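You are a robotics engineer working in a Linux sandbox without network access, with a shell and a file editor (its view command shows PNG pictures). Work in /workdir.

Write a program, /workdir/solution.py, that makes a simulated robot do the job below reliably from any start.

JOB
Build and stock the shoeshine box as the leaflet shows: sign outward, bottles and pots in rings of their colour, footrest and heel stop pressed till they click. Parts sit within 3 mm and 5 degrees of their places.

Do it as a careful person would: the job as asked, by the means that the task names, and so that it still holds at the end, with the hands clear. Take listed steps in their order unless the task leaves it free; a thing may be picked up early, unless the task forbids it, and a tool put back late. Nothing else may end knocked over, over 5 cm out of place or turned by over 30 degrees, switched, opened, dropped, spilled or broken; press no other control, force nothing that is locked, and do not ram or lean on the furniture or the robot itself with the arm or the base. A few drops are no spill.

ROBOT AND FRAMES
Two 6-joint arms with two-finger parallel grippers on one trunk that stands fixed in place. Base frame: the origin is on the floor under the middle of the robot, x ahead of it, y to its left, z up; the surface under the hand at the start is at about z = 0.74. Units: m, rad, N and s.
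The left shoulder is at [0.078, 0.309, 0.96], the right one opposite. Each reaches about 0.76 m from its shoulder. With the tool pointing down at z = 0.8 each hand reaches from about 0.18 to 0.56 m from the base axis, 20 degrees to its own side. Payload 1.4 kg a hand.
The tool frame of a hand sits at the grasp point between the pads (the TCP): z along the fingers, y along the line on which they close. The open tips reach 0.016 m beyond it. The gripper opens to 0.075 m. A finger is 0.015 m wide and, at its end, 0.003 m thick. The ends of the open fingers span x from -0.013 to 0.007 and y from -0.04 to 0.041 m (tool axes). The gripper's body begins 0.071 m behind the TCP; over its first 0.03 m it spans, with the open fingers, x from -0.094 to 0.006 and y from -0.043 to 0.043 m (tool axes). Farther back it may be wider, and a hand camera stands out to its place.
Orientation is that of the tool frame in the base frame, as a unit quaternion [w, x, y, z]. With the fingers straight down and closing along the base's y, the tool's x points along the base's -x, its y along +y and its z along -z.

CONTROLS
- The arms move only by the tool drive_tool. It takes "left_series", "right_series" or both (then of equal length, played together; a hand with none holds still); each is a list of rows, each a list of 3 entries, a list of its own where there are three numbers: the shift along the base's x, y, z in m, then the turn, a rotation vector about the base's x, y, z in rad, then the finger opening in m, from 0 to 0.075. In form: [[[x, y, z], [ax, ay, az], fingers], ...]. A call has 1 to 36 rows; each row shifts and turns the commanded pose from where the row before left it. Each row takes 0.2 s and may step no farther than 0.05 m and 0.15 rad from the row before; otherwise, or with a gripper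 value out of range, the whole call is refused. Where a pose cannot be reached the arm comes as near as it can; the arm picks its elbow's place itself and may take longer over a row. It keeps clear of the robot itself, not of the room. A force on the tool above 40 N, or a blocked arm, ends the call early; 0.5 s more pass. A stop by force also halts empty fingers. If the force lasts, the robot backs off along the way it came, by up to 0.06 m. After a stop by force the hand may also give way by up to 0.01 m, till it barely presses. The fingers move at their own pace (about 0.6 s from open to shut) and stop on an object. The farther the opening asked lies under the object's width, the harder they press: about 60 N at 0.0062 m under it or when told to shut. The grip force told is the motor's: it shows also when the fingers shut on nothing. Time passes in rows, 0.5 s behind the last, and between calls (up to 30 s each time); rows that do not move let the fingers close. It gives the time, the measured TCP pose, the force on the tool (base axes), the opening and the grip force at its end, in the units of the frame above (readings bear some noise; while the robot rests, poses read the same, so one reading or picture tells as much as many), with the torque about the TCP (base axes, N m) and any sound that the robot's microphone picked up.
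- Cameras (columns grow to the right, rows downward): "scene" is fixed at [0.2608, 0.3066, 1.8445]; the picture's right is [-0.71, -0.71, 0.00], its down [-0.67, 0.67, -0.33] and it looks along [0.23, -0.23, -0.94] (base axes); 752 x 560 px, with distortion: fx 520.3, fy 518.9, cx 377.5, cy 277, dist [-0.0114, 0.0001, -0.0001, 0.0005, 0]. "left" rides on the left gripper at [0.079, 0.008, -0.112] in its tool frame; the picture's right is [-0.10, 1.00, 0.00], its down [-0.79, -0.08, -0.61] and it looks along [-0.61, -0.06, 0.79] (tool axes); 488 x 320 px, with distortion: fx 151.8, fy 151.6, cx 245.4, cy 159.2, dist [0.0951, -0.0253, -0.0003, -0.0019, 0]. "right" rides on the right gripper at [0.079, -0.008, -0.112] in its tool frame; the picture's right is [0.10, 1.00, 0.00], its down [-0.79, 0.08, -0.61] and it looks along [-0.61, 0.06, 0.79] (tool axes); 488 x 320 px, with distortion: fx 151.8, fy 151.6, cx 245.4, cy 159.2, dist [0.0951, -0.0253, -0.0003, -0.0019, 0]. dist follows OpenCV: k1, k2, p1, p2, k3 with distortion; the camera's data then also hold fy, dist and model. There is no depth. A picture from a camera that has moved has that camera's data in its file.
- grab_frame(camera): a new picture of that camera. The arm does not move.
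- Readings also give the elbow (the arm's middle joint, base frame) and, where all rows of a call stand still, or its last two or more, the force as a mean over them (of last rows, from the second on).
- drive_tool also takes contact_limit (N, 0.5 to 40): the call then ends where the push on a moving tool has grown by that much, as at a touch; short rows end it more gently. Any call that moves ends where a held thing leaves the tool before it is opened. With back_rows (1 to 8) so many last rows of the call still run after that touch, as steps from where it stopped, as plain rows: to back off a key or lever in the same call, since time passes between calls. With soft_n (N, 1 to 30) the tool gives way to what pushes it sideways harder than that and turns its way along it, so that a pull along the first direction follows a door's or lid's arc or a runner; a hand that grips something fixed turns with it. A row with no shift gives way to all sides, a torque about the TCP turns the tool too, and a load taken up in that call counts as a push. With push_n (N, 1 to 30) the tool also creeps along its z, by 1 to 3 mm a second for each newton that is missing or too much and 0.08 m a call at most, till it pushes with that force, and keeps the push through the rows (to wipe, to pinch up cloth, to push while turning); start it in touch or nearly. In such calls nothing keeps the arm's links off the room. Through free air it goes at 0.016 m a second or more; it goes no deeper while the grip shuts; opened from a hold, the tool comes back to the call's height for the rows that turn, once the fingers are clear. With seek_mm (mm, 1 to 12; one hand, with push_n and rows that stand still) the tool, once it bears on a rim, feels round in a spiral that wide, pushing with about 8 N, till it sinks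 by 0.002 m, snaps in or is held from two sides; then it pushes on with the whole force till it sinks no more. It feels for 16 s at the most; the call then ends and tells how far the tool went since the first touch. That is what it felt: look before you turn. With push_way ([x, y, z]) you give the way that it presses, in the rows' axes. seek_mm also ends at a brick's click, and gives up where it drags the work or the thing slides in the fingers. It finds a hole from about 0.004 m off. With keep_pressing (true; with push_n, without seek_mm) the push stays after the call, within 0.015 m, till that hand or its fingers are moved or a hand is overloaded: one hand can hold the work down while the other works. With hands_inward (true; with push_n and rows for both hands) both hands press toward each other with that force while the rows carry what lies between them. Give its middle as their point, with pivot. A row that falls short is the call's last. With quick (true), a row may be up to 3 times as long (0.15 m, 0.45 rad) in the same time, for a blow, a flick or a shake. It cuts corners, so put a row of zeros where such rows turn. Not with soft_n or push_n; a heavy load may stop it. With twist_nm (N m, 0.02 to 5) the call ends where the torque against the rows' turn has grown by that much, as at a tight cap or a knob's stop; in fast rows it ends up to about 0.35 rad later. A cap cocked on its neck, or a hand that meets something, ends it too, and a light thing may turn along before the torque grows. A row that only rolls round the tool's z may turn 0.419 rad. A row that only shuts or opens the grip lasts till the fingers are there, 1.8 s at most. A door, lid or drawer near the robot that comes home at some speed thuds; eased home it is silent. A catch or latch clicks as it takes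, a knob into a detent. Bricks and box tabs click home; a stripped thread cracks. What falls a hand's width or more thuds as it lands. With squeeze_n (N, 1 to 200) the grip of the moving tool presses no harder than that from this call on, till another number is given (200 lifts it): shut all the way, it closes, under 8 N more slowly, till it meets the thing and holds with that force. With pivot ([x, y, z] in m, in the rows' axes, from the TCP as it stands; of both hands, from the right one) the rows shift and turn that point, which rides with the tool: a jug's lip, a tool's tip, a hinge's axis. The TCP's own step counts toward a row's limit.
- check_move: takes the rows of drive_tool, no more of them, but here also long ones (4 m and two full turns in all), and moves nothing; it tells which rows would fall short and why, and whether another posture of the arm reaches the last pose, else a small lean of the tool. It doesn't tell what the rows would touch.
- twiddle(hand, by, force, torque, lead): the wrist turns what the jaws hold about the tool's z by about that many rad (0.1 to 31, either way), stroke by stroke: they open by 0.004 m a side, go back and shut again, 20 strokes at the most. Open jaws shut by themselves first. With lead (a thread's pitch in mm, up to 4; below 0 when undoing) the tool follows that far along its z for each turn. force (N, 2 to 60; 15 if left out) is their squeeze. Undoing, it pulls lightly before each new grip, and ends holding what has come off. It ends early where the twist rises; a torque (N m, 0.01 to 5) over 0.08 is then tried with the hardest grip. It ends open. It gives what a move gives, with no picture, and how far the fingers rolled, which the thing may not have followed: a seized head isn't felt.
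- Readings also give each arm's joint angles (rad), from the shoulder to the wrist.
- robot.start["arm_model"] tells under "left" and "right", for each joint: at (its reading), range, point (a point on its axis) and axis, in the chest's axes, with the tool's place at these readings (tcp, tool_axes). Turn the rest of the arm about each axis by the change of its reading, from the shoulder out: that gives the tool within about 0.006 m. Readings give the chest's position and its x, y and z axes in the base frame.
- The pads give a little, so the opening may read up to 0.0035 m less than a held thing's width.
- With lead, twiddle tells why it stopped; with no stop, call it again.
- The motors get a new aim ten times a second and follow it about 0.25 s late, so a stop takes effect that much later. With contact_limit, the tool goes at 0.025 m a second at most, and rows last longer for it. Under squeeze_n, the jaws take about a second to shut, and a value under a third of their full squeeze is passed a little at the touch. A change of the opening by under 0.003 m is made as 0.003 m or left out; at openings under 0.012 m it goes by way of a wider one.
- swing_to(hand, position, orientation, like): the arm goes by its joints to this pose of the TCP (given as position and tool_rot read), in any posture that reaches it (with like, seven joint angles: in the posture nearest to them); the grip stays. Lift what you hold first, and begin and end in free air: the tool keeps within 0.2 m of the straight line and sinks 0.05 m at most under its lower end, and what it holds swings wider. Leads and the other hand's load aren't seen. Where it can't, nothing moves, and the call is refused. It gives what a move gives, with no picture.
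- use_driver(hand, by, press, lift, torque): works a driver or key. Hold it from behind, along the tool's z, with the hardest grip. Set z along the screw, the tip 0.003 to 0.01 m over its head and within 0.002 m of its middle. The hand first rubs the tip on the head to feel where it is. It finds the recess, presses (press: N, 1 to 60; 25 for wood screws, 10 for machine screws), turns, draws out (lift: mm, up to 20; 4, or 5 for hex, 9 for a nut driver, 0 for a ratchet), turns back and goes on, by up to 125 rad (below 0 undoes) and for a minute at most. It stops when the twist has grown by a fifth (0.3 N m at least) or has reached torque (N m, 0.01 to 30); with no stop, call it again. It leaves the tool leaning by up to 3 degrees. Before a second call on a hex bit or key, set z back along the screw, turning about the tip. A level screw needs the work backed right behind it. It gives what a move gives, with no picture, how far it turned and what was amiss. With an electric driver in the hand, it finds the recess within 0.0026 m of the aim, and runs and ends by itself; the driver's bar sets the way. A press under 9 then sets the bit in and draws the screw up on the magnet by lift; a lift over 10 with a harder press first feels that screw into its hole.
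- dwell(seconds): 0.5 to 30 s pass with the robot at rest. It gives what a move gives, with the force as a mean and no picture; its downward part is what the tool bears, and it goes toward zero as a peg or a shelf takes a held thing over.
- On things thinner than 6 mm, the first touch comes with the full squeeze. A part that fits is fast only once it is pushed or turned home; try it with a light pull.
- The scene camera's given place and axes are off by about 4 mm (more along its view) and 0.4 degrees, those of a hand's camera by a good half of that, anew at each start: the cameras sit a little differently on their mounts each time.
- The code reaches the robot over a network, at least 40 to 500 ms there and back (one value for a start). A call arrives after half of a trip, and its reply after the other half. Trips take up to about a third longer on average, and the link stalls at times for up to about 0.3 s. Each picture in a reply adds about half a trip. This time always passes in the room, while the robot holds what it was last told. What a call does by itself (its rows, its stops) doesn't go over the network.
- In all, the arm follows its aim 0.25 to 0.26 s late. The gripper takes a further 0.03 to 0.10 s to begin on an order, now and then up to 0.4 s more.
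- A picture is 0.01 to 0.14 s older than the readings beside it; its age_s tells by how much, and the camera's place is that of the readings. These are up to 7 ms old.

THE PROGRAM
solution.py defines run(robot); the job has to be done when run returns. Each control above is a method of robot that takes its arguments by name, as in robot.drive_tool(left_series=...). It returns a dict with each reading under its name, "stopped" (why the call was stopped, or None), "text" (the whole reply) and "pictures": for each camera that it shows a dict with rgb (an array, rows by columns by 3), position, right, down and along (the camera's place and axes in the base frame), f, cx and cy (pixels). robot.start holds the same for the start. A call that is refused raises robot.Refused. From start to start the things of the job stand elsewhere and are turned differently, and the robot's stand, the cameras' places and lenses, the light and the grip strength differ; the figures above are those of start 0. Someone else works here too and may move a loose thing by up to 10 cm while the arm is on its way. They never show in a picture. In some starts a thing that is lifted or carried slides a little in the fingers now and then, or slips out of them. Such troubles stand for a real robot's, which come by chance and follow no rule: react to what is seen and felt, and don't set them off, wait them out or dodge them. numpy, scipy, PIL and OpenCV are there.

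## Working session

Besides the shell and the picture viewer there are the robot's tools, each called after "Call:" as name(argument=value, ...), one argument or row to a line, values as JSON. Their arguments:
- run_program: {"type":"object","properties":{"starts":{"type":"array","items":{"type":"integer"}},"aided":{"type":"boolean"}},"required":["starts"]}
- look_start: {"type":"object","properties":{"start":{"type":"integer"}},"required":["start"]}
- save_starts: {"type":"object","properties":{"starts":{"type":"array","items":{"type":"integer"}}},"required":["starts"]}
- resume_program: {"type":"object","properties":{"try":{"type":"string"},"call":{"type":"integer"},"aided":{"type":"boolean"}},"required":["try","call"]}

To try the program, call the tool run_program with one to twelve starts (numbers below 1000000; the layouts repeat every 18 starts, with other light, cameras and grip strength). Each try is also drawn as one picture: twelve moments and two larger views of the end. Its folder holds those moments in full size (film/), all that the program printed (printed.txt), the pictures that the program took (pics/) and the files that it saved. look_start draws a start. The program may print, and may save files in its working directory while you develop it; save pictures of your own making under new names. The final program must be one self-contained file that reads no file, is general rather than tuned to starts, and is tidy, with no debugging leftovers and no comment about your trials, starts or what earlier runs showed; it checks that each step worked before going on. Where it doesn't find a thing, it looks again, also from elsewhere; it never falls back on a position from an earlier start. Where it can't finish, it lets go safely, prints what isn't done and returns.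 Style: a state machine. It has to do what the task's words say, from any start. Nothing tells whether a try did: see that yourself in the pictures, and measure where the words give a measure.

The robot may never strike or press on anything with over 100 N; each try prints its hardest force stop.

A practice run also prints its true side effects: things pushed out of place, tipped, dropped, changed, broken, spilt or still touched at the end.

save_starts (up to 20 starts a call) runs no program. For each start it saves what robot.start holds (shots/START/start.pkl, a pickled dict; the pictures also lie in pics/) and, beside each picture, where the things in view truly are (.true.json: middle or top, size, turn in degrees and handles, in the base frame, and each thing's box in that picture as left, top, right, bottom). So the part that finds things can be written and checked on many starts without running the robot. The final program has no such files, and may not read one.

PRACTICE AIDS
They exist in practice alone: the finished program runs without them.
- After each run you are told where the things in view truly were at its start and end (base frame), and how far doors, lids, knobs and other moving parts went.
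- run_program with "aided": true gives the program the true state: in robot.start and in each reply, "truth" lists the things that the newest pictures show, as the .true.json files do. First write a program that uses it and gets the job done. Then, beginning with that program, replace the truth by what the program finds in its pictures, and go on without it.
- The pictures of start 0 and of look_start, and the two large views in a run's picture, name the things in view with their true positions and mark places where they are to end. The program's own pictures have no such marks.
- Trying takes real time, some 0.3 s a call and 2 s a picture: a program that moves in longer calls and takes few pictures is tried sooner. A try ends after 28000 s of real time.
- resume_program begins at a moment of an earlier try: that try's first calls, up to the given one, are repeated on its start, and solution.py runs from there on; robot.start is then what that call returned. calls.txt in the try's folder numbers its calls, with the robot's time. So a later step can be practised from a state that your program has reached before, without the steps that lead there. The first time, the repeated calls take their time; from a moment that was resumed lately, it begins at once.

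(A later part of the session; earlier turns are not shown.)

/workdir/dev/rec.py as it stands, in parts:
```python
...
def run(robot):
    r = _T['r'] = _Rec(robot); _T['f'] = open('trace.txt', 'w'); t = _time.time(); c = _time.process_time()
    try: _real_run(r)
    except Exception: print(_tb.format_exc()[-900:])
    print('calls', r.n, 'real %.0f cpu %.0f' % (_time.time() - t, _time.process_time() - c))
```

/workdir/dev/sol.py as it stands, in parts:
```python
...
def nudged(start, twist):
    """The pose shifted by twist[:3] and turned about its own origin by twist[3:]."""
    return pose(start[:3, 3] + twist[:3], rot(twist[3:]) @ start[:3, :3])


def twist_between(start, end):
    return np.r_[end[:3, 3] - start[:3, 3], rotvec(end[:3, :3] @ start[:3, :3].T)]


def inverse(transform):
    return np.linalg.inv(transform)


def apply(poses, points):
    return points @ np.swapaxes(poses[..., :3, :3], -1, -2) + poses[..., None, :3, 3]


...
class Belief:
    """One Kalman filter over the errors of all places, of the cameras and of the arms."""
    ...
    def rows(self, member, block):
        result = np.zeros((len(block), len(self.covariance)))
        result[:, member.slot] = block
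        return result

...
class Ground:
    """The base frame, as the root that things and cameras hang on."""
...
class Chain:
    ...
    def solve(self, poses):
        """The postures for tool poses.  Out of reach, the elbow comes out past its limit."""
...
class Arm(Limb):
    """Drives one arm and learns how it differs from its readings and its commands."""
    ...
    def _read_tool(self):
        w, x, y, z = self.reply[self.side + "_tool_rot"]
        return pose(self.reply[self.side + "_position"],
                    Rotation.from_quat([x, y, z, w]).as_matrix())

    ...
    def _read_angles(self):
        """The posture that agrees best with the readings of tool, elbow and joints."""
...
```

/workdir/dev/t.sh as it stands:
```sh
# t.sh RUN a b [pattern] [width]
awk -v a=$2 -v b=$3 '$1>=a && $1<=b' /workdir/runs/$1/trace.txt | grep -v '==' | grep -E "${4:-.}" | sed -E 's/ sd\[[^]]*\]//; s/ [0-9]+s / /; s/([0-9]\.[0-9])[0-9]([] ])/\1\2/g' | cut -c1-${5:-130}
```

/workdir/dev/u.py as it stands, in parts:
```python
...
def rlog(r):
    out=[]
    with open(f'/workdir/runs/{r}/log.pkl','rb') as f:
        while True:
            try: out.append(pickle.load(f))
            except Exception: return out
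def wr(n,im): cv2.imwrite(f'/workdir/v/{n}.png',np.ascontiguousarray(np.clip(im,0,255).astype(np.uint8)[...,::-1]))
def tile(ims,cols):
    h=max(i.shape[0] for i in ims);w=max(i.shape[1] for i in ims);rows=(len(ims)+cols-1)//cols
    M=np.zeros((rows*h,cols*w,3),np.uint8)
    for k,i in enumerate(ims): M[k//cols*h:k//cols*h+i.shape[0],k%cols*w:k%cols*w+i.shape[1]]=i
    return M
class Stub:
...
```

```bash
cd /workdir/dev && python3 sm.py 020
```

```text
## 020_start0 1048 2196s line 2731, in call |     if s.t > _T.get('limit', 2500): raise SystemError('dev time limit') |                                     ^^^^^^^^^^^^^^^^^^^^^^^^^^^^^^^^^^^ | SystemError: dev time limit |  | calls 1049 real 2526 cpu 263
W 
24 sign panel: L(1,-10d) W aaaa e5 e4 s9 s8 <66 note jam 8.34> s6 <72 note jam 6.26> s2 c2.1/1 
84 long panel: L(3,20d) W aaaa e7 e4 s5 s1 c1.3/1 
128 end panel 2: L(3,-0d) W aa e8 e7 s10 s10 <162 note jam 11.01> s11 <168 note jam 11.31> s11 W aaa e7 e0 aa e7 e5 s13 s12 <214 note jam 12.80> s13 <220 note jam 13.25> s13 W aaaa e1 aa e7 e4 s13 s11 <266 note jam 11.28> s11 <272 note jam 11.82> s12 W aa e6 e3 s18 s16 <300 note jam 16.04> s15 <306 note jam 14.97> s15 SET_ASIDE@
330 end panel 2: L(4,50d) W aaa e5 e1 aa e5 e0 aaaaa e7 e1 aa e6 e-2 aaaaa e5 e1 aaaa e6 e-0 aaa e6 e2 aa e5 e1 aa e-0 aa e6 e0 aaa e6 e0 aaaa e6 e0 aaaa e0 SET_ASIDE@541 s1 
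550 end panel 2: L(4,50d) W aa e-0 aa e7 e2 aa e7 e-0 aa e6 e2 aa e-0 aaa e-0 aa e6 e-1 aaa e5 e-1 aaaaa e-0 aaa e5 e0 aaa e6 e2 aaa e8 e2 aaa e-0 SET_ASIDE@727 s0 
737 end panel 1: L(4,50d) W aa e5 e1 aaa e6 e2 aaaa e8 e1 aaa e6 e0 aa e5 e1 aaaa e7 e2 aaa e7 e3 s2 s2 W c1.5/1 
874 end panel 2: L(5,50d) W aa e4 e1 aaaaa e5 e3 s3 s1 c0.9/1 
937 deck: L(1,15d) W aaaaa e-1 aaa e7 s39 s6 s2 c1.0/0 
1003 red pot: R(1,30d) <1016 row 8 (right hand): the held thing left the tool; the comman> FIND@1018 
1019 red pot: R(1,40d) aaa e7 s4 s1 W c0.6/1 
1045 black pot: R(3,50d)
## 020_start15 1175 2197s line 2731, in call |     if s.t > _T.get('limit', 2500): raise SystemError('dev time limit') |                                     ^^^^^^^^^^^^^^^^^^^^^^^^^^^^^^^^^^^ | SystemError: dev time limit |  | calls 1176 real 2461 cpu 306
W 
24 frame: Rrelay(0,-0d) <33 note drag [-5.2 -2.3] 2.23> <35 note drag [-0.43 -0.36] -0.59> 
38 footrest: Lrelay(13,-10d) s4 s2 
58 sign panel: L(4,40d) W aaa e9 e2 aaaaa e8 e-1 aaaaa e4 e2 aa e2 aa e1 aaa e8 e-0 aaaa e4 e2 aa e7 e2 a e4 e-6 aaaaa e7 e-9 aaaaa e9 e2 aaaaa e8 e1 aaaa e5 e2 SET_ASIDE@296 s-1 
306 sign panel: L(3,40d) W aaa e5 e-1 aaaa e8 e-2 aaaaa e6 e-1 aaaaa e6 e2 aa <407 row 34 (left hand): the held thing left the tool; the comman> FIND@409 
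410 sign panel: L(5,40d) W a <427 the sign panel is far off its way> W aaaaa e1 aaaaa e1 aaaaa e10 e1 aaaaa e10 e1 aaaa e6 e1 aaa e9 e-1 aa e10 e-1 aa e6 e1 aaa e2 aaa e3 e-2 aaa e7 e-4 aaa e6 e-3 aaaaa e1 SET_ASIDE@650 s-1 
660 sign panel: L(2,50d) W aaaa e5 e-1 aaa e3 e-1 aaaaa e2 aaa e8 e-0 aaa e8 e-1 aaaa e4 e-1 aa e4 e-0 aaaa e9 e-0 aaa e3 e-1 aaaa e4 e1 aa e7 e-0 aaaa e3 e-2 aaaaa e0 SET_ASIDE@884 s11 <896 note jam 5.39> s2 
905 sign panel: L(3,50d) <915 row 8 (left hand): the held thing left the tool; the command> FIND@917 
918 sign panel: L(3,50d) SET_ASIDE@930 s3 <938 note jam 0.09> s0 
943 sign panel: L(4,50d) W aaa e9 e3 s1 s0 c1.1/1 
984 long panel: L(3,10d) W aa e7 e4 s3 s1 c0.4/1 
1027 end panel 2: Lrelay(13,-0d) s1 
1049 end panel 2: L(4,50d) W aaa e2 a e2 aaaaa e6 e3 s3 s0 c2.1/1 FIND@1111 
1114 end panel 1: L(4,50d) W aaaaa e7 e3 s2 s0 c1.1/1 FIND@1165 
1168 deck: L(3,25d)
## 020_start3 1195 2196s line 2731, in call |     if s.t > _T.get('limit', 2500): raise SystemError('dev time limit') |                                     ^^^^^^^^^^^^^^^^^^^^^^^^^^^^^^^^^^^ | SystemError: dev time limit |  | calls 1197 real 2642 cpu 349
W 
24 sign panel: L(1,-10d) W aaa e6 e6 s6 s6 <65 note jam 7.72> s2 c1.3/2 
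77 long panel: L(1,10d) W aaaa e4 e1 aaa e3 e1 aaaaa e3 e5 s43 s45 <163 note jam 46.16> s17 s13 s12 <194 note jam 21.00> s12 s15 W aaaa e5 e2 aaa e4 e2 aaa e0 aa e2 aa e3 e2 aa e2 aaaa e6 e3 s3 s1 c0.7/0 
322 end panel 2: L(3,-10d) W aaa e2 aaa e7 e6 s4 s1 c1.0/1 
376 end panel 1: L(4,50d) W aaa e7 e1 aa e6 e1 aaaa e6 e1 aaa e6 e-0 aaaa e5 e0 aaa e5 e2 aa e6 e1 aa e6 e0 aa e5 e1 aa e4 e-0 aaa e6 e1 aa e5 e1 aaa e0 SET_ASIDE@565 s4 s1 
577 end panel 1: L(4,50d) W aaa e5 e1 aa e6 e2 aaaa e7 e1 aa e6 e0 aaa e5 e1 aaaa e6 e1 aa e5 e1 aa e4 e0 aa e5 e0 aaa e4 e0 aa e5 e1 aaaaa e5 e2 aaa e0 SET_ASIDE@773 s5 s0 
791 end panel 1: L(5,50d) W aaa e4 e-1 aaa e4 e1 aaaa e6 e1 aa e6 e1 aaa e6 e1 aa e6 e3 s4 s0 c1.2/1 
906 deck: L(1,15d) W aaaaa e8 s41 s6 s1 c1.3/0 
957 red pot: R(1,30d) <968 row 9 (right hand): the held thing left the tool; the comman> FIND@970 
971 red pot: R(1,40d) aaa e3 s9 s7 s0 W c0.7/0 
1003 black pot: R(3,50d) aa e9 s4 s0 c0.4/0 
1026 brown pot: L(2,50d) SET_ASIDE@1039 s1 
1050 brown pot: L(1,20d) aa e8 s-0 s-0 c1.1/0 
1074 brown bottle: L(1,30d) aaa e8 s3 s0 c1.1/0 
1101 black bottle: R(1,20d) aaaaa e7 s4 s-0 W c0.3/0 
1134 white bottle: R(0,20d) aaa e7 s4 s0 c0.9/0 
1164 dauber 1: R(0,10d) aa e7 s22 s4 s-1
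## 020_start5 90 188s d panel 1, end panel 2, deck, red pot, black pot, brown pot, brown bottle, black bottle, white bottle, dauber 1, dauber 2, brush, pillar 1, pillar 2, footrest, heel stop (the long panel is out of reach). | calls 91 real 282 cpu 70
W 
24 heel stop: Lrelay(16,120d) s2 s1 
45 sign panel: L(3,-20d) W aaa e7 e3 s3 s-0 c0.4/1 FIND@84 FIND@87 FINISH@90
## 020_start9 999 1754s The box is built and stocked. | calls 1000 real 2123 cpu 312
W 
24 sign panel: L(2,20d) W aaaa e-0 a e2 aaaaa e4 e2 aaaaa e5 e4 s2 s2 c1.2/1 
125 long panel: L(1,-0d) W aa e6 e5 s2 s0 c0.7/1 
165 end panel 2: L(7,50d) W aaa e6 e2 aaa e6 e4 s4 s0 c0.8/1 FIND@225 
228 frame: Lrelay(1,-0d) <243 note drag [-2.0 -10.0] 2.70> <245 note drag [1.7 1.8] -0.92> 
248 footrest: Rrelay(18,40d) s3 s1 
267 end panel 1: L(3,-10d) W aaaa e7 e6 s1 s0 c0.5/1 
311 deck: L(1,20d) W aaaaa e1 aa e7 s41 s5 s1 c1.0/0 
371 red pot: R(1,10d) aaa e7 s2 s0 c1.0/0 
406 black pot: R(0,10d) aa e5 s5 s0 c0.1/0 
430 brown pot: R(1,40d) aa e8 s3 s0 c0.4/0 
452 brown bottle: R(0,20d) aaa e9 s1 s-0 c0.5/0 
480 black bottle: L(0,20d) aaa e3 s11 s6 s6 <511 note jam 3.37> s4 <517 note jam 0.11> s1 W c1.8/1 
528 black bottle: L(1,30d) s1 W c1.1/0 
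551 white bottle: L(0,20d) aaa e9 s2 s1 c1.6/1 
577 dauber 1: L(0,10d) aaaaa e7 s33 s33 <606 note jam 33.95> s33 <614 note jam 33.76> s33 aaa e5 s1 s-1 c1.0/0 t2 
637 dauber 2: R(4,50d) aaaa e3 s12 s9 s9 <665 note jam 8.02> s9 <669 note jam 7.32> s8 aaa e2 W aa e6 s8 s6 <702 note jam 5.43> s0 c2.1/0 
714 brush: R(3,10d) W aaa e5 s-1 c2.2/1 
740 pillar 1: R(1,20d) aa e7 s35 s4 s0 c1.2/0 
765 pillar 2: R(2,40d) aaaa e9 s32 s4 s0 c0.6/0 
793 footrest: R(3,-10d) W aaaaa e7 s4 P14 P22 P30! c1.6/1 
834 heel stop: Rrelay(11,-90d) s3 s3 <856 note jam 2.25> s2 
861 heel stop: L(2,55d) W aaaa e7 s2 P14 P22 P30! c1.1/3 W W review 10.50 
906 brown pot: R(4,60d) FIND@909 
910 brown pot: L(5,60d) s0 c1.8/1 
931 dauber 1: L(9,-0d) s-5 W c2.8/2 t2 
953 dauber 1: L(8,-0d) s1 W c1.5/1 W W review 6.00 
981 brown pot: R(7,50d) FIND@984 
985 brown pot: R(6,40d) s0 c0.5/0 FINISH@999
```

```bash
cd /workdir/dev && export OMP_NUM_THREADS=1 OPENBLAS_NUM_THREADS=1 && sed -i "s/print(_tb.format_exc()\[-900:\])/print('limit' if 'dev time' in _tb.format_exc() else _tb.format_exc()[-700:])/" rec.py && cat > jm.py <<'E'
# joint motions of each drive call, and the held part's ends against their seats
from u import *; import sol as S
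L=rlog(sys.argv[1]); name=sys.argv[2]; a,b=[int(x) for x in sys.argv[3:5]]
r=Stub(L[0][2]); g=S.Ground(S.Belief()); A={h:S.Arm(r,h,g) for h in('left','right')}
k=0; I=lambda x:str(np.rint(np.asarray(x)*1e3).astype(int)); half=0.065 if 'end' in name else 0.113; F0=None; last=None
for n,kw,e in L[1:]:
    if n in('drive_tool','grab_frame','dwell','swing_to'): k+=1
    if n=='belief' and a<=k<=b:
        F=e['things']['frame']; F0=F if F0 is None else F0; P=S.inverse(F)@e['things'][name]; E=S.apply(P,np.array([(half,0,0),(-half,0,0)]))*1e3-(0,0,54)
        last='   %d ends %s %s lean %.1f frame %s'%(k,np.round(E[0],1),np.round(E[1],1),np.degrees(P[2,1]),np.round(S.twist_between(F0,F)[[0,1,5]]*(1e3,1e3,57),1))
    if n=='drive_tool':
        if last: print(last); last=None
        for h,arm in A.items():
            if h+'_series' in kw:
                C=[arm.command]
                for row in kw[h+'_series']: C.append(S.nudged(C[-1],np.r_[row[0],row[1]]))
                q0=arm.angles; arm.reply=e; arm.angles=arm._read_angles()
                arm.command=arm._read_tool() if e['stopped'] else C[-1]; Q=arm.as_read.solve(np.array(C))
                if a<=k<=b: print(k,len(C)-1,'peak',I(Q[-2]-q0),'ptp',I(np.ptp(Q[2:],axis=0)),'got',I(arm.angles-q0))
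E
python3 jm.py 020_start3 "end panel 1" 408 440; python3 jm.py 020_start15 "sign panel" 90 112
```

```text
   409 ends [118.2 -63.3  -5.6] [118.   66.5   2.5] lean 0.5 frame [-0. -0. -0.]
410 35 peak [-34  61  -6  14  56  44] ptp [13 36  0 44 72 70] got [-15  21   2 -18  35   9]
   412 ends [119.3 -64.5 -12. ] [117.7  65.   -0.8] lean -0.1 frame [ 0. -0. -0.]
413 9 peak [  7 -82 -35  75   9  -3] ptp [12 36 13 46  0 14] got [  2 -57  -2  36   0 -12]
   415 ends [118.9 -62.8   9. ] [118.   66.6  21.7] lean 0.2 frame [ 0. -0. -0.]
416 8 peak [ 17  48 -28  15 -37  12] ptp [12 36 12 14 18  0] got [ 13  15   1  -3 -28  -1]
   418 ends [117.1 -63.7   1.4] [117.   66.   10.5] lean 0.2 frame [ 0. -0. -0.]
419 7 peak [ -6  -1 -39  25   9  12] ptp [ 0  0 14 15  0  0] got [ 0 -1 -2  1  0  0]
   421 ends [117.6 -63.5   1.9] [117.6  66.2  11.2] lean 0.3 frame [ 0. -0. -0.]
422 6 peak [ -6  -1 -42  27   9  12] ptp [ 0  0 16 16  0  0] got [  0  -1 -11   6   0   0]
   424 ends [120.2 -61.7   4.7] [120.   67.9  14.4] lean 0.6 frame [ 0.  -0.1 -0. ]
425 35 peak [ -6  62 -14   4   9  -2] ptp [ 0 36  0  0  0 92] got [-1 26  1 -6  0  5]
   427 ends [118.1 -63.8  -5.8] [117.7  65.9   2.1] lean -0.1 frame [ 0.  -0.1 -0. ]
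428 35 peak [-30  57 -14  20  46  49] ptp [11 36  0 49 66 73] got [-14  19   0 -12  26  13]
   430 ends [119.5 -64.7 -11.3] [117.7  64.8  -0.7] lean -0.4 frame [ 0.  -0.1 -0. ]
431 8 peak [  6 -80 -47  79 -10  -3] ptp [11 36 16 39 18 14] got [  1 -54 -11  50  -2  -4]
   433 ends [120.6 -64.2   9.8] [119.1  65.4  20.8] lean -0.0 frame [ 0.  -0.1 -0. ]
434 7 peak [ 17  48 -14 -32 -32 -12] ptp [11 36  0 16 18 14] got [ 10  13   1 -23 -23  -5]
   436 ends [122.8 -62.    5.3] [122.1  67.6  14.9] lean 0.9 frame [ 0.  -0.1 -0. ]
437 6 peak [ -5  -1 -14   4  34 -14] ptp [ 0  0  0  0 18 15] got [-1 -1  0  0  4 -9]
   439 ends [121.4 -61.7   5.6] [121.2  68.   15.5] lean 0.4 frame [ 0.  -0.1 -0. ]
440 35 peak [ -5  64 -14   5  10  -8] ptp [ 0 36  0  0  0 96] got [-1 27  2 -5  5  4]
90 10 peak [-10 -69  58 -77  44  44] ptp [ 7 33 32 45 23 34] got [ -3 -15  38 -60  32  35]
   92 ends [114.4 -74.1  -1.3] [-111.4  -74.9    6.9] lean -0.5 frame [ 0.  0. -0.]
93 7 peak [-15 -59  24  -4  -4  13] ptp [ 8 34 16  0  0  9] got [-6 -1  2 -1  0  1]
   95 ends [112.  -72.9  -1.2] [-113.9  -72.6    7. ] lean -0.5 frame [0.  0.1 0. ]
96 7 peak [  0 -60  21  14 -30  15] ptp [ 0 34 16 16 17 10] got [  0 -10   6   3 -10   5]
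   98 ends [110.8 -70.8   2.3] [-114.9  -70.7   12.4] lean -0.1 frame [0.  0.1 0. ]
99 6 peak [  0 -52 -16 -22  -4   0] ptp [ 0 35 16 16  0  0] got [ 1 -1 -7 -3  0  0]
   101 ends [109.8 -73.7   5. ] [-115.9  -73.5   16.1] lean -0.7 frame [-0.   0.2  0. ]
102 6 peak [  0 -14   3  -4  -4  19] ptp [ 0  0  0  0  0 10] got [0 1 0 0 0 3]
   104 ends [109.8 -73.2   4.7] [-116.   -73.6   15.9] lean -0.5 frame [-0.   0.2  0. ]
105 35 peak [ 0 37 29 -8 -4 -9] ptp [ 0 35 16 16  0 70] got [  2  14  22 -17   0   4]
   107 ends [111.5 -69.1  -7.9] [-114.3  -70.3    1.4] lean 0.6 frame [-0.   0.2  0. ]
108 35 peak [ 14 -36  19 -20  13 -20] ptp [ 8 90 58 67 42 68] got [  4   3   5   0 -13 -27]
   110 ends [111.6 -70.3 -10.8] [-114.  -67.    1.] lean 0.3 frame [-0.   0.3  0. ]
111 8 peak [  0 -58 -62  70  -4   1] ptp [ 0 35 34 39  0  0] got [ -1  -1 -54  65  -1   2]
   112 ends [112.2 -68.6   3.4] [-113.5  -65.8   13.8] lean 0.8 frame [-0.   0.3  0. ]
```

```bash
cd /workdir/dev && export OMP_NUM_THREADS=1 OPENBLAS_NUM_THREADS=1 && cat > ih.py <<'E'
# believed pose of held parts in the hand: y offset, lean, yaw against the pads (first, middle, last look)
from u import *; import sol as S
for run in sys.argv[2:]:
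    held=None; print(run)
    for n,kw,e in rlog(run):
        if n=='op' and e['name']=='take': side,held,tool=e['args'][0][1],e['args'][1][1],e['args'][2]; rows=[]
        if n=='grab_frame': T=e.get('truth',[])
        if n=='belief' and held and e['side']==side:
            H=e['cam']@S.inverse(e['arms'][side=='right'][2]); M=S.inverse(H)@e['things'][held]@tool
            rows.append((e['n'],M[1,3]*1e3,np.degrees(M[2,1]),-np.degrees(M[0,1]),np.degrees(M[0,2])))
        if n=='op' and e['name'] in('leave','lose') and held:
            R=np.array(rows)
            if sys.argv[1] in held and len(R)>5: print('  %4d %-12s'%(R[0,0],held),*[np.round(R[i,1:],1) for i in(1,min(6,len(R)-1),-1)],len(R))
            held=None
E
python3 ih.py panel 018_start0 020_start0 020_start3 020_start9 020_start15
```

```text
018_start0
    36 sign panel   [-0.1 -0.3  0.  -0.7] [ 0.4  1.2 -0.3  0.9] [1.  1.2 0.  1. ] 17
    99 long panel   [-0.1  0.8 -0.3 -0.3] [ 0.2  0.7 -1.  -0.1] [ 0.2 -0.1 -0.6  0.1] 10
   139 end panel 2  [ 0.2  1.4 -0.6 -0.3] [ 0.5  3.1 -0.2 -0. ] [ 0.2  3.2 -0.   0.7] 70
   359 end panel 2  [-0.4  1.6  0.2  1.3] [-0.4  1.6  0.2  1.3] [-0.4  1.5  0.5 -3. ] 153
   771 end panel 1  [ 0.3  1.7 -0.4  0. ] [ 0.4  3.1 -0.  -0.5] [-0.6  2.2  0.1  0.6] 81
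  1018 end panel 1  [-0.3  2.2  0.   1.8] [0.3 3.2 0.1 0.5] [-0.5  2.2  0.2  0.5] 72
020_start0
    33 sign panel   [-0.1 -0.2 -0.  -0.2] [ 0.5  1.7 -0.8  1.2] [ 0.7  1.  -0.   0.8] 16
    96 long panel   [-0.1  0.3 -0.3 -0.3] [ 0.1  0.1 -0.6  0.1] [-0.  -0.2 -0.5  0.3] 10
   137 end panel 2  [ 0.4  1.6 -0.7  1.1] [ 0.3  2.8 -0.4 -0.3] [-0.4  2.2 -0.   3.5] 66
   341 end panel 2  [-0.2  0.1 -0.1  0.4] [-0.3 -0.1  0.   0. ] [-0.2  0.  -0.1  0. ] 70
   557 end panel 2  [-0.2 -0.  -0.2  0.2] [-0.3 -0.2  0.2 -0. ] [-0.3 -0.   0.1  1.3] 60
   748 end panel 1  [-0.1  0.1 -0.3  0.7] [-0.2 -0.2  0.1  0.5] [-0.3 -0.2  0.5  0.3] 41
   881 end panel 2  [-0.2  0.1 -0.   0.5] [-0.   0.2 -0.3 -0.1] [ 0.1  0.4 -0.8  0.3] 18
020_start3
    31 sign panel   [ 0.3  0.4  0.  -0.9] [ 0.5  0.6 -0.3  1. ] [0.4 0.1 0.5 3.8] 15
    85 long panel   [ 0.3  1.  -0.2 -0.1] [ 0.4  1.3 -0.3  0.4] [  0.5   0.    0.1 -15.5] 77
   330 end panel 2  [0.4 1.  0.1 0.1] [0.7 0.7 0.2 0.3] [0.7 0.6 0.4 0.5] 15
   383 end panel 1  [-0.1  0.1  0.3  0.6] [ 0.2  0.6 -0.3  0.2] [ 0.2  0.6 -0.6  0.2] 65
   586 end panel 1  [-0.3  0.2  0.4 -0.3] [ 0.2  0.6 -0.2 -0. ] [ 0.2  0.6 -0.4 -0.1] 70
   800 end panel 1  [-0.3  0.2  0.4  0.6] [ 0.2  0.4 -0.1  1. ] [ 0.2  0.5 -0.7  0.6] 35
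020_start9
    35 sign panel   [-0.1  0.4  0.2 -0.1] [-0.1  0.8  0.1  1.2] [-0.3  1.3 -0.3  0.6] 29
   138 long panel   [-0.6  0.   0.1 -0.4] [-0.1  0.1 -0.2  0.9] [-0.1 -0.2 -0.1  0.9] 8
   175 end panel 2  [-0.2  0.   0.5  1. ] [-0.1 -0.2  0.8  0.7] [-0.4 -0.4  1.1  0.2] 16
   277 end panel 1  [ 0.4  1.4  0.3 -0.6] [ 0.6  1.2  0.5 -1. ] [ 0.6  1.1  0.5 -0.5] 11
020_start15
    69 sign panel   [-0.1  0.   0.1 -0.9] [-0.1 -0.5  0.   0.1] [-0.3 -0.2  0.1  3.6] 79
   318 sign panel   [-0.3  0.3 -0.  -0.3] [-0.2 -0.2 -0.2 -0. ] [-0.2 -0.3 -0.1  0.2] 30
   422 sign panel   [-1.2 -0.2  1.   1.6] [-0.5 -0.4  0.2  0.3] [-0.5 -0.2  0.1  1.6] 78
   669 sign panel   [-0.4 -0.2  0.3 -0.6] [-0.3 -0.3  0.3 -0.6] [-0.2  0.   0.2 -0.4] 80
   930 sign panel   [-0.3 -0.1  0.3 -0.1] [-0.5  0.2  0.5  0.7] [-0.5  0.2  0.5  0.7] 6
   955 sign panel   [-0.1 -0.1  0.1 -0.4] [-0.2 -0.4  0.3 -0.5] [-0.2 -0.4  0.5 -0.4] 9
   997 long panel   [-0.   0.3 -0.   0.2] [ 0.  -0.3 -0.1  0.1] [ 0.  -0.6 -0.1  0.1] 9
  1058 end panel 2  [-0.2 -0.1  0.2 -0.3] [-0.2 -0.3  0.1 -0.4] [-0.1 -0.   0.3 -0.2] 17
  1125 end panel 1  [-0.3 -0.   0.1 -0.1] [-0.7 -0.7  1.8  3.3] [-0.7 -0.6  2.   3.1] 13
```

```bash
cd /workdir/dev && export OMP_NUM_THREADS=1 OPENBLAS_NUM_THREADS=1 && bash t.sh 020_start0 137 146 'align' 60; python3 ov.py 020_start0 3.6 "end panel 2" 139 && cp ../v/ov.png /tmp/a.png; python3 ov.py 020_start0 3.6 "raw:end panel 2" 139 && python3 -c "
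from u import *
a,b=[cv2.imread(f)[...,::-1] for f in ('/tmp/a.png','/workdir/v/ov.png')]
wr('ov',tile([a,b],2))"; sed -n 1,41p ../src/30_vision.py; grep -n "def _fit" -B62 -A40 ../src/30_vision.py | cut -d- -f2-
```

```text
141 align [7.0 2.3 -7.1] [0.3 -5.4 -1.5] 16.0 fit 0.9 err[-0
144 align [0.1 -0.3 0.7] [0.2 -0.2 -0.0] 0.6 fit 0.7 err[-1.
(746, 291, 3)
(746, 291, 3)


# ------------------------------------------------------------------------------ vision

# In pixels: the error of one point on an edge, and the error that a stretch of edge shares.
EDGE_NOISE, EDGE_BIAS = 0.6, 0.2


def sample(image, pixels, mode=cv2.INTER_LINEAR):
    return cv2.remap(image, np.ascontiguousarray(pixels, np.float32), None, mode,
                     borderMode=cv2.BORDER_REPLICATE)


class Outline:
    """The edges of a shape that show from one eye point, in the shape's own frame."""

    def __init__(self, shape, eye, focal=np.inf):
        edges = shape.edges
        facing = edges["normals"] @ eye > shape.face_offsets
        rim = facing[:, 0] != facing[:, 1]
        shows = np.flatnonzero(rim | (facing[:, 0] & edges["sharp"]))
        sight = eye - edges["point"][shows]
        spacing = shape.step * MM * norm(np.cross(edges["along"][shows], sight)) / dot(sight, sight)
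        shows = shows[np.arange(len(shows)) * 0.618 % 1 < spacing * focal / 1.3]
        edges, rim, first = edges[shows], rim[shows], facing[shows, 0]
        sight = unit(eye - edges["point"])
        bisector = unit(edges["normals"].sum(axis=1))
        out = unit(np.cross(edges["along"], sight))
        out *= np.sign(dot(out, np.where(rim[:, None], bisector, -edges["inward"])))[:, None]
        inset = bisector / dot(bisector, edges["normals"][:, 0])[:, None]
        bulge = np.where(rim[:, None], out, bisector) - inset
        self.point = edges["point"] + edges["rounding"][:, None] * bulge
        self.along, self.stretch, self.out, self.rim = edges["along"], edges["stretch"], out, rim
        self.inner = np.where(first, edges["colours"][:, 0], edges["colours"][:, 1])
        self.outer = np.where(rim, -1, edges["colours"][:, 1])

    def keep(self, chosen):
        for name, values in vars(self).items():
            setattr(self, name, values[chosen])


        patches, weights = patches[facing], weights[facing]
        outline = Outline(shape, eye, self.focal[0])
        outline.keep(outline.outer < 0)
        halo = outline.point + outline.out * (2.2 * self.pixel_size(place[:3, 3]) + 0.5 * MM)
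        if others is None:
            inner = np.unique((np.arange(most) * 0.618 % 1 * len(patches)).astype(int))
            outer = np.arange(0, len(halo), 1 + 2 * len(halo) // most)
            total = weights[inner].sum()
        else:
            inner = self.shows(patches["point"], shape, place, others)
            outer = self.shows(halo, shape, place, others)
            total = weights.sum()
        beyond = eye + 3 * (halo[outer] - eye)
        free = ~np.any([solid.hides(eye, beyond, 0) for solid in shape.solids], axis=0)
        free |= ~outline.rim[outer]
        return (apply(place, patches["point"][inner])[:, None], patches["colour"][inner],
                weights[inner] / total, apply(place, halo[outer][free])[:, None],
                outline.inner[outer][free])

    def match(self, shape, place, others):
        """How well the colours fit on the shape and around it, and how much of it shows."""
        inner, colours, weights, halo, halo_colours = self._template(shape, place, others)
        if not len(inner):
            return 0.0, 0.0, 0.0
        fill = self._like_at(colours, self.project(inner))[:, 0] @ weights / weights.sum()
        spill = self._like_at(halo_colours, self.project(halo)).mean() if len(halo) else 0.0
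        return fill, spill, weights.sum()

    def scan(self, shape, place, shifts, taken):
        """How well the shape fits after each shift.  Taken pixels count as undecided."""
        inner, colours, weights, halo, halo_colours = self._template(shape, place)
        values = []
        for points, names, undecided in ((inner, colours, 0.35), (halo, halo_colours, 0.15)):
            pixels = self.project(points + shifts)
            open_to_see = self.contains(pixels, 0) & ~self.at(taken, pixels)
            values.append(np.where(open_to_see, self._like_at(names, pixels), undecided))
        return weights @ values[0] - 0.7 * values[1].sum(axis=0) / max(1, len(halo))

    def _find_edges(self, outline, place, reach):
        """Looks across each model edge for the picture's edge with fitting colours."""
        pixels, ahead, beside = (self.project(apply(place, outline.point + 1e-4 * way))
                                 for way in (0, outline.along, outline.out))
        across = unit(ahead - pixels)[:, ::-1] * (1, -1)
        across *= np.sign(dot(across, beside - pixels))[:, None]
        steps = np.arange(-reach - 2, reach + 2.01, 0.5)
        line = pixels[:, None] + across[:, None] * steps[:, None]
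        values = sample(self.rgb, line, cv2.INTER_CUBIC)
        change = values[:, 4:-2] - values[:, 2:-4] + 0.5 * (values[:, 5:-1] - values[:, 1:-5])
        strength = norm(change)
        before, peak, after = strength[:, :-2], strength[:, 1:-1], strength[:, 2:]
        inner = self._like_at(outline.inner, line)
        outer = np.where(outline.outer[:, None] < 0, 1 - 0.7 * inner,
                         self._like_at(outline.outer, line))
        fitting = (0.15 + 0.85 * inner[:, :-8]) * (0.15 + 0.85 * outer[:, 8:])
        steps = steps[4:-4]
        quality = peak / (peak + 30) * fitting * ((peak >= before) & (peak > after) & (peak > 9))
        rows = np.arange(len(pixels))
        best = np.argmax(quality * np.exp(-0.5 * (steps / reach) ** 2), axis=1)
        a, b, c = before[rows, best], peak[rows, best], after[rows, best]
        offsets = steps[best] + np.clip(0.25 * (a - c) / np.minimum(a - 2 * b + c, -1e-6), -1, 1)
        return pixels + across * offsets[:, None], across, quality[rows, best]

277:    def _fit(self, shape, start, others, expected, covariance, reaches):
        """Fits the shape's edges to the picture, given what is known of its pose."""
        place = start
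        prior = np.linalg.inv(covariance)
        for reach in reaches:
            outline = Outline(shape, self.eye(place), self.focal[0])
            outline.keep(self.shows(outline.point, shape, place, others))
            if len(outline.point) < 12:
                return None
            found, across, quality = self._find_edges(outline, place, reach)
            crease = outline.inner == outline.outer
            trust = np.minimum(1, quality / 0.3) * np.where(crease, 0.3, 1) / EDGE_NOISE ** 2
            share = 1 / (1 + EDGE_BIAS ** 2 * np.bincount(outline.stretch, trust))[outline.stretch]
            for _ in range(3):
                points = apply(place, outline.point)
                pixels = self.project(points)
                miss = dot(found - pixels, across)
                slope = dot(self.project(points + 1e-5 * np.eye(3)[:, None]) - pixels,
                            across).T / 1e-5
                slope = np.c_[slope, np.cross(points - place[:3, 3], slope)]
                weights = trust * share / (1 + (miss / (0.4 * reach)) ** 2) ** 2
                information = slope.T @ (slope * weights[:, None])
                pull = slope.T @ (weights * miss) + information @ twist_between(expected, place)
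                place = nudged(expected, np.linalg.solve(information + prior, pull))
        votes = ~crease / np.sqrt(1 + 0.1 * np.bincount(outline.stretch))[outline.stretch]
        support = votes @ ((abs(miss) < 0.8) & (quality > 0.06)) / (votes.sum() + 2)
        return Fit(place, information, pull, support, *self.match(shape, place, others))

    def examine(self, shape, expected, bodies, doubt, slack):
        """Fits a shape near where it is expected.  Gives None if too little of it shows."""
        if not self.contains(self.project(apply(expected, shape.patches["point"][::7]))).any():
            return None
        pixel = self.pixel_size(apply(expected, shape.middle)[0])
        others = self.hiders(shape, expected, self.robot_bodies + bodies)
        shown = self.match(shape, expected, others)[2]
        if shown < 0.2 or shown * (shape.radius / pixel) ** 2 < 30:
            return None
        unsure = np.sqrt(np.trace(doubt[:3, :3]))
        fits = [self._fit(shape, expected, others, expected, 4 * doubt, (4, 3, 2, 1.5))]
        if fits[0] and fits[0].support < 0.9:
            fits.append(self._fit(shape, expected, others, expected, doubt + slack,
```

View /workdir/v/ov.png

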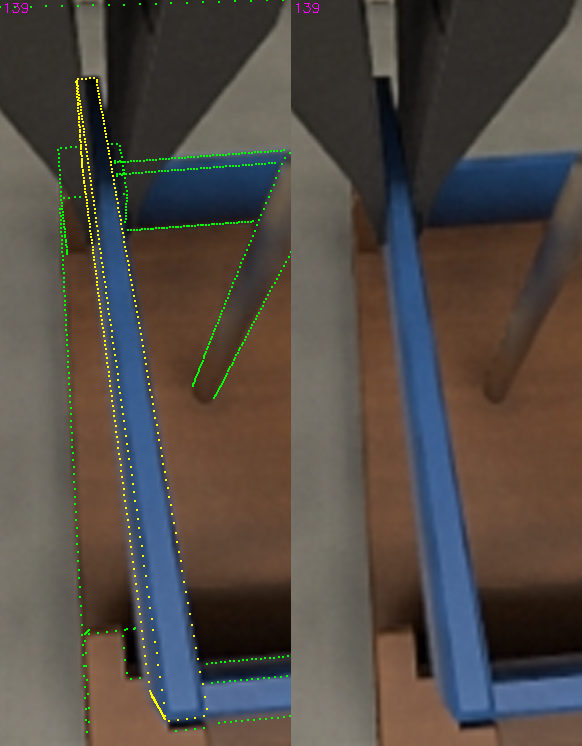

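```bash
cd /workdir/dev && export OMP_NUM_THREADS=1 OPENBLAS_NUM_THREADS=1 && python3 ih.py "" 020_start3 020_start9 | grep -v panel | sed -E 's/\[[^]]*\]//' ; python3 jm.py 020_start9 "end panel 2" 185 215 | cut -c1-110
```

```text
020_start3
   916 deck          [0.7 0.6 1.1 0.2] [0.6 0.4 1.3 2.3] 13
   982 red pot       [ 0.2  0.2  0.  -0.1] [ 0.2  0.2  0.  -0.1] 9
  1010 black pot     [-0.1 -0.3  0.3  0.3] [-0.1 -0.3  0.3  0.3] 7
  1061 brown pot     [-0.1 -0.1  0.  -0.3] [-0.1 -0.1  0.  -0.3] 6
  1082 brown bottle  [-0.5 -0.5  0.5  1.1] [-0.3 -0.4  0.4  1.1] 9
  1110 black bottle  [ 0.1  0.1 -0.   0.9] [ 0.1  0.1 -0.   0.9] 10
  1143 white bottle  [ 0.2 -0.1 -0.3  0.7] [ 0.2 -0.1 -0.3  0.7] 10
  1173 dauber 1      [-0.1 -0.5  0.1  0.7] [ 0.1 -0.5  0.   0.9] 12
020_start9
   323 deck          [-0.4  0.6  1.2 -1. ] [-0.4  0.7  1.1 -1.1] 15
   383 red pot       [ 0.3  0.6 -0.1  0.2] [ 0.3  0.6 -0.1  0.2] 11
   415 black pot     [ 0.  -0.   0.1 -0.1] [ 0.  -0.   0.1 -0.1] 7
   437 brown pot     [ 0.1  0.  -0.1 -0.4] [ 0.1  0.  -0.1 -0.4] 7
   461 brown bottle  [-0.2 -0.3  0.2  0.3] [-0.1 -0.3  0.2  0.3] 9
   493 black bottle  [-0.1  0.4 -0.1  0.9] [-0.1  0.4 -0.1  0.9] 16
   560 white bottle  [-0.1  0.5 -0.   0.2] [-0.1  0.5 -0.   0.2] 8
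   584 dauber 1      [ 0.  -0.6 -0.1 -0.2] [-0.1 -1.7  0.   5.4] 26
   646 dauber 2      [ 0.1 -0.1  0.3 -0. ] [-0.1 -0.6  0.4  1.8] 27
   721 brush         [-0.   0.5 -0.3 -0.2] [-0.   0.5 -0.3 -0.2] 6
   750 pillar 1      [-0.1 -0.4  0.1  0.1] [-0.1 -0.4  0.1  0.1] 7
   774 pillar 2      [-0.  -0.4  0.4  0.5] [-0.  -0.4  0.4  0.4] 9
   800 footrest      [-0.2 -0.5  0.2 -0. ] [-0.2 -0.4  0.2  0.1] 10
   843 heel stop     [0.5 0.6 0.8 2.9] [0.7 0.9 1.1 2.9] 8
   871 heel stop     [ 0.1  0.8 -0.3  0.9] [ 0.1  0.8 -0.3  0.8] 8
   186 ends [-119.1   60.6    6.1] [-118.6  -69.    16.3] lean 0.3 frame [-0. -0.  0.]
187 35 peak [  1  61 -11  -5  -2 -14] ptp [  0  35   0   0   0 100] got [ 0 28 -2 -1  2  9]
   189 ends [-117.4   63.4   -5.5] [-116.7  -66.3    3. ] lean -0.3 frame [-0.  0.  0.]
190 35 peak [-18  53 -11  22  37  35] ptp [11 35  0 64 74 76] got [-10  16   0  -8  15  13]
   192 ends [-118.8   65.1  -11.1] [-117.1  -64.5   -2.3] lean -0.5 frame [-0. -0.  0.]
193 8 peak [  8 -80 -43  78 -23 -23] ptp [ 7 35 18 38 20 16] got [  3 -49 -16  61  -3  -5]
   195 ends [-119.3   64.7    8.7] [-118.3  -65.    17.6] lean -0.5 frame [-0.1 -0.   0. ]
196 10 peak [ 17  38  28 -84 -38 -33] ptp [ 7 35 18 42 20 16] got [  7   9  15 -45 -14  -9]
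   198 ends [-120.3   62.6    4.3] [-120.2  -67.    14. ] lean 0.3 frame [-0.1 -0.   0. ]
199 6 peak [ 14  -4 -10  -6  -3  -7] ptp [7 0 0 0 0 0] got [2 0 0 0 1 0]
   201 ends [-118.9   61.5    4.4] [-118.3  -68.2   14.3] lean 0.3 frame [-0.1 -0.   0. ]
202 35 peak [  3  55 -10  -6  -3 -24] ptp [ 0 35  0  0  0 97] got [ 0 25 -1 -1 -3  6]
   204 ends [-117.3   64.1   -6.5] [-116.6  -65.7    1.4] lean -0.3 frame [-0.1 -0.   0. ]
205 35 peak [-17  49 -10  21  39  34] ptp [10 35  0 65 76 75] got [-10  16   0 -10  12  13]
   207 ends [-118.6   65.3  -11.9] [-117.1  -64.5   -3.8] lean -0.3 frame [-0.1 -0.   0. ]
208 13 peak [ 34  -4 -79 112 -85  -7] ptp [21  0 44 80 54  0] got [ 24   1 -49  88 -54  -3]
   210 ends [-117.4   64.8   -8.9] [-118.2  -65.2   -8.2] lean -0.6 frame [-0.1 -0.1  0. ]
211 9 peak [  12  108   25 -121  -29   22] ptp [ 8 58 19 66 21 17] got [  3  73  21 -92 -11   9]
   213 ends [-117.7   65.7  -38. ] [-118.5  -64.3  -37.9] lean -0.0 frame [-0.1 -0.   0. ]
214 6 peak [  3  -4 -10 -43  -3 -29] ptp [ 0  0  0 27  0 17] got [ 0  0  0 -3  1 -7]
   215 ends [-117.4   65.2  -37.9] [-118.7  -64.7  -37.3] lean -0.3 frame [-0.1 -0.   0. ]
```

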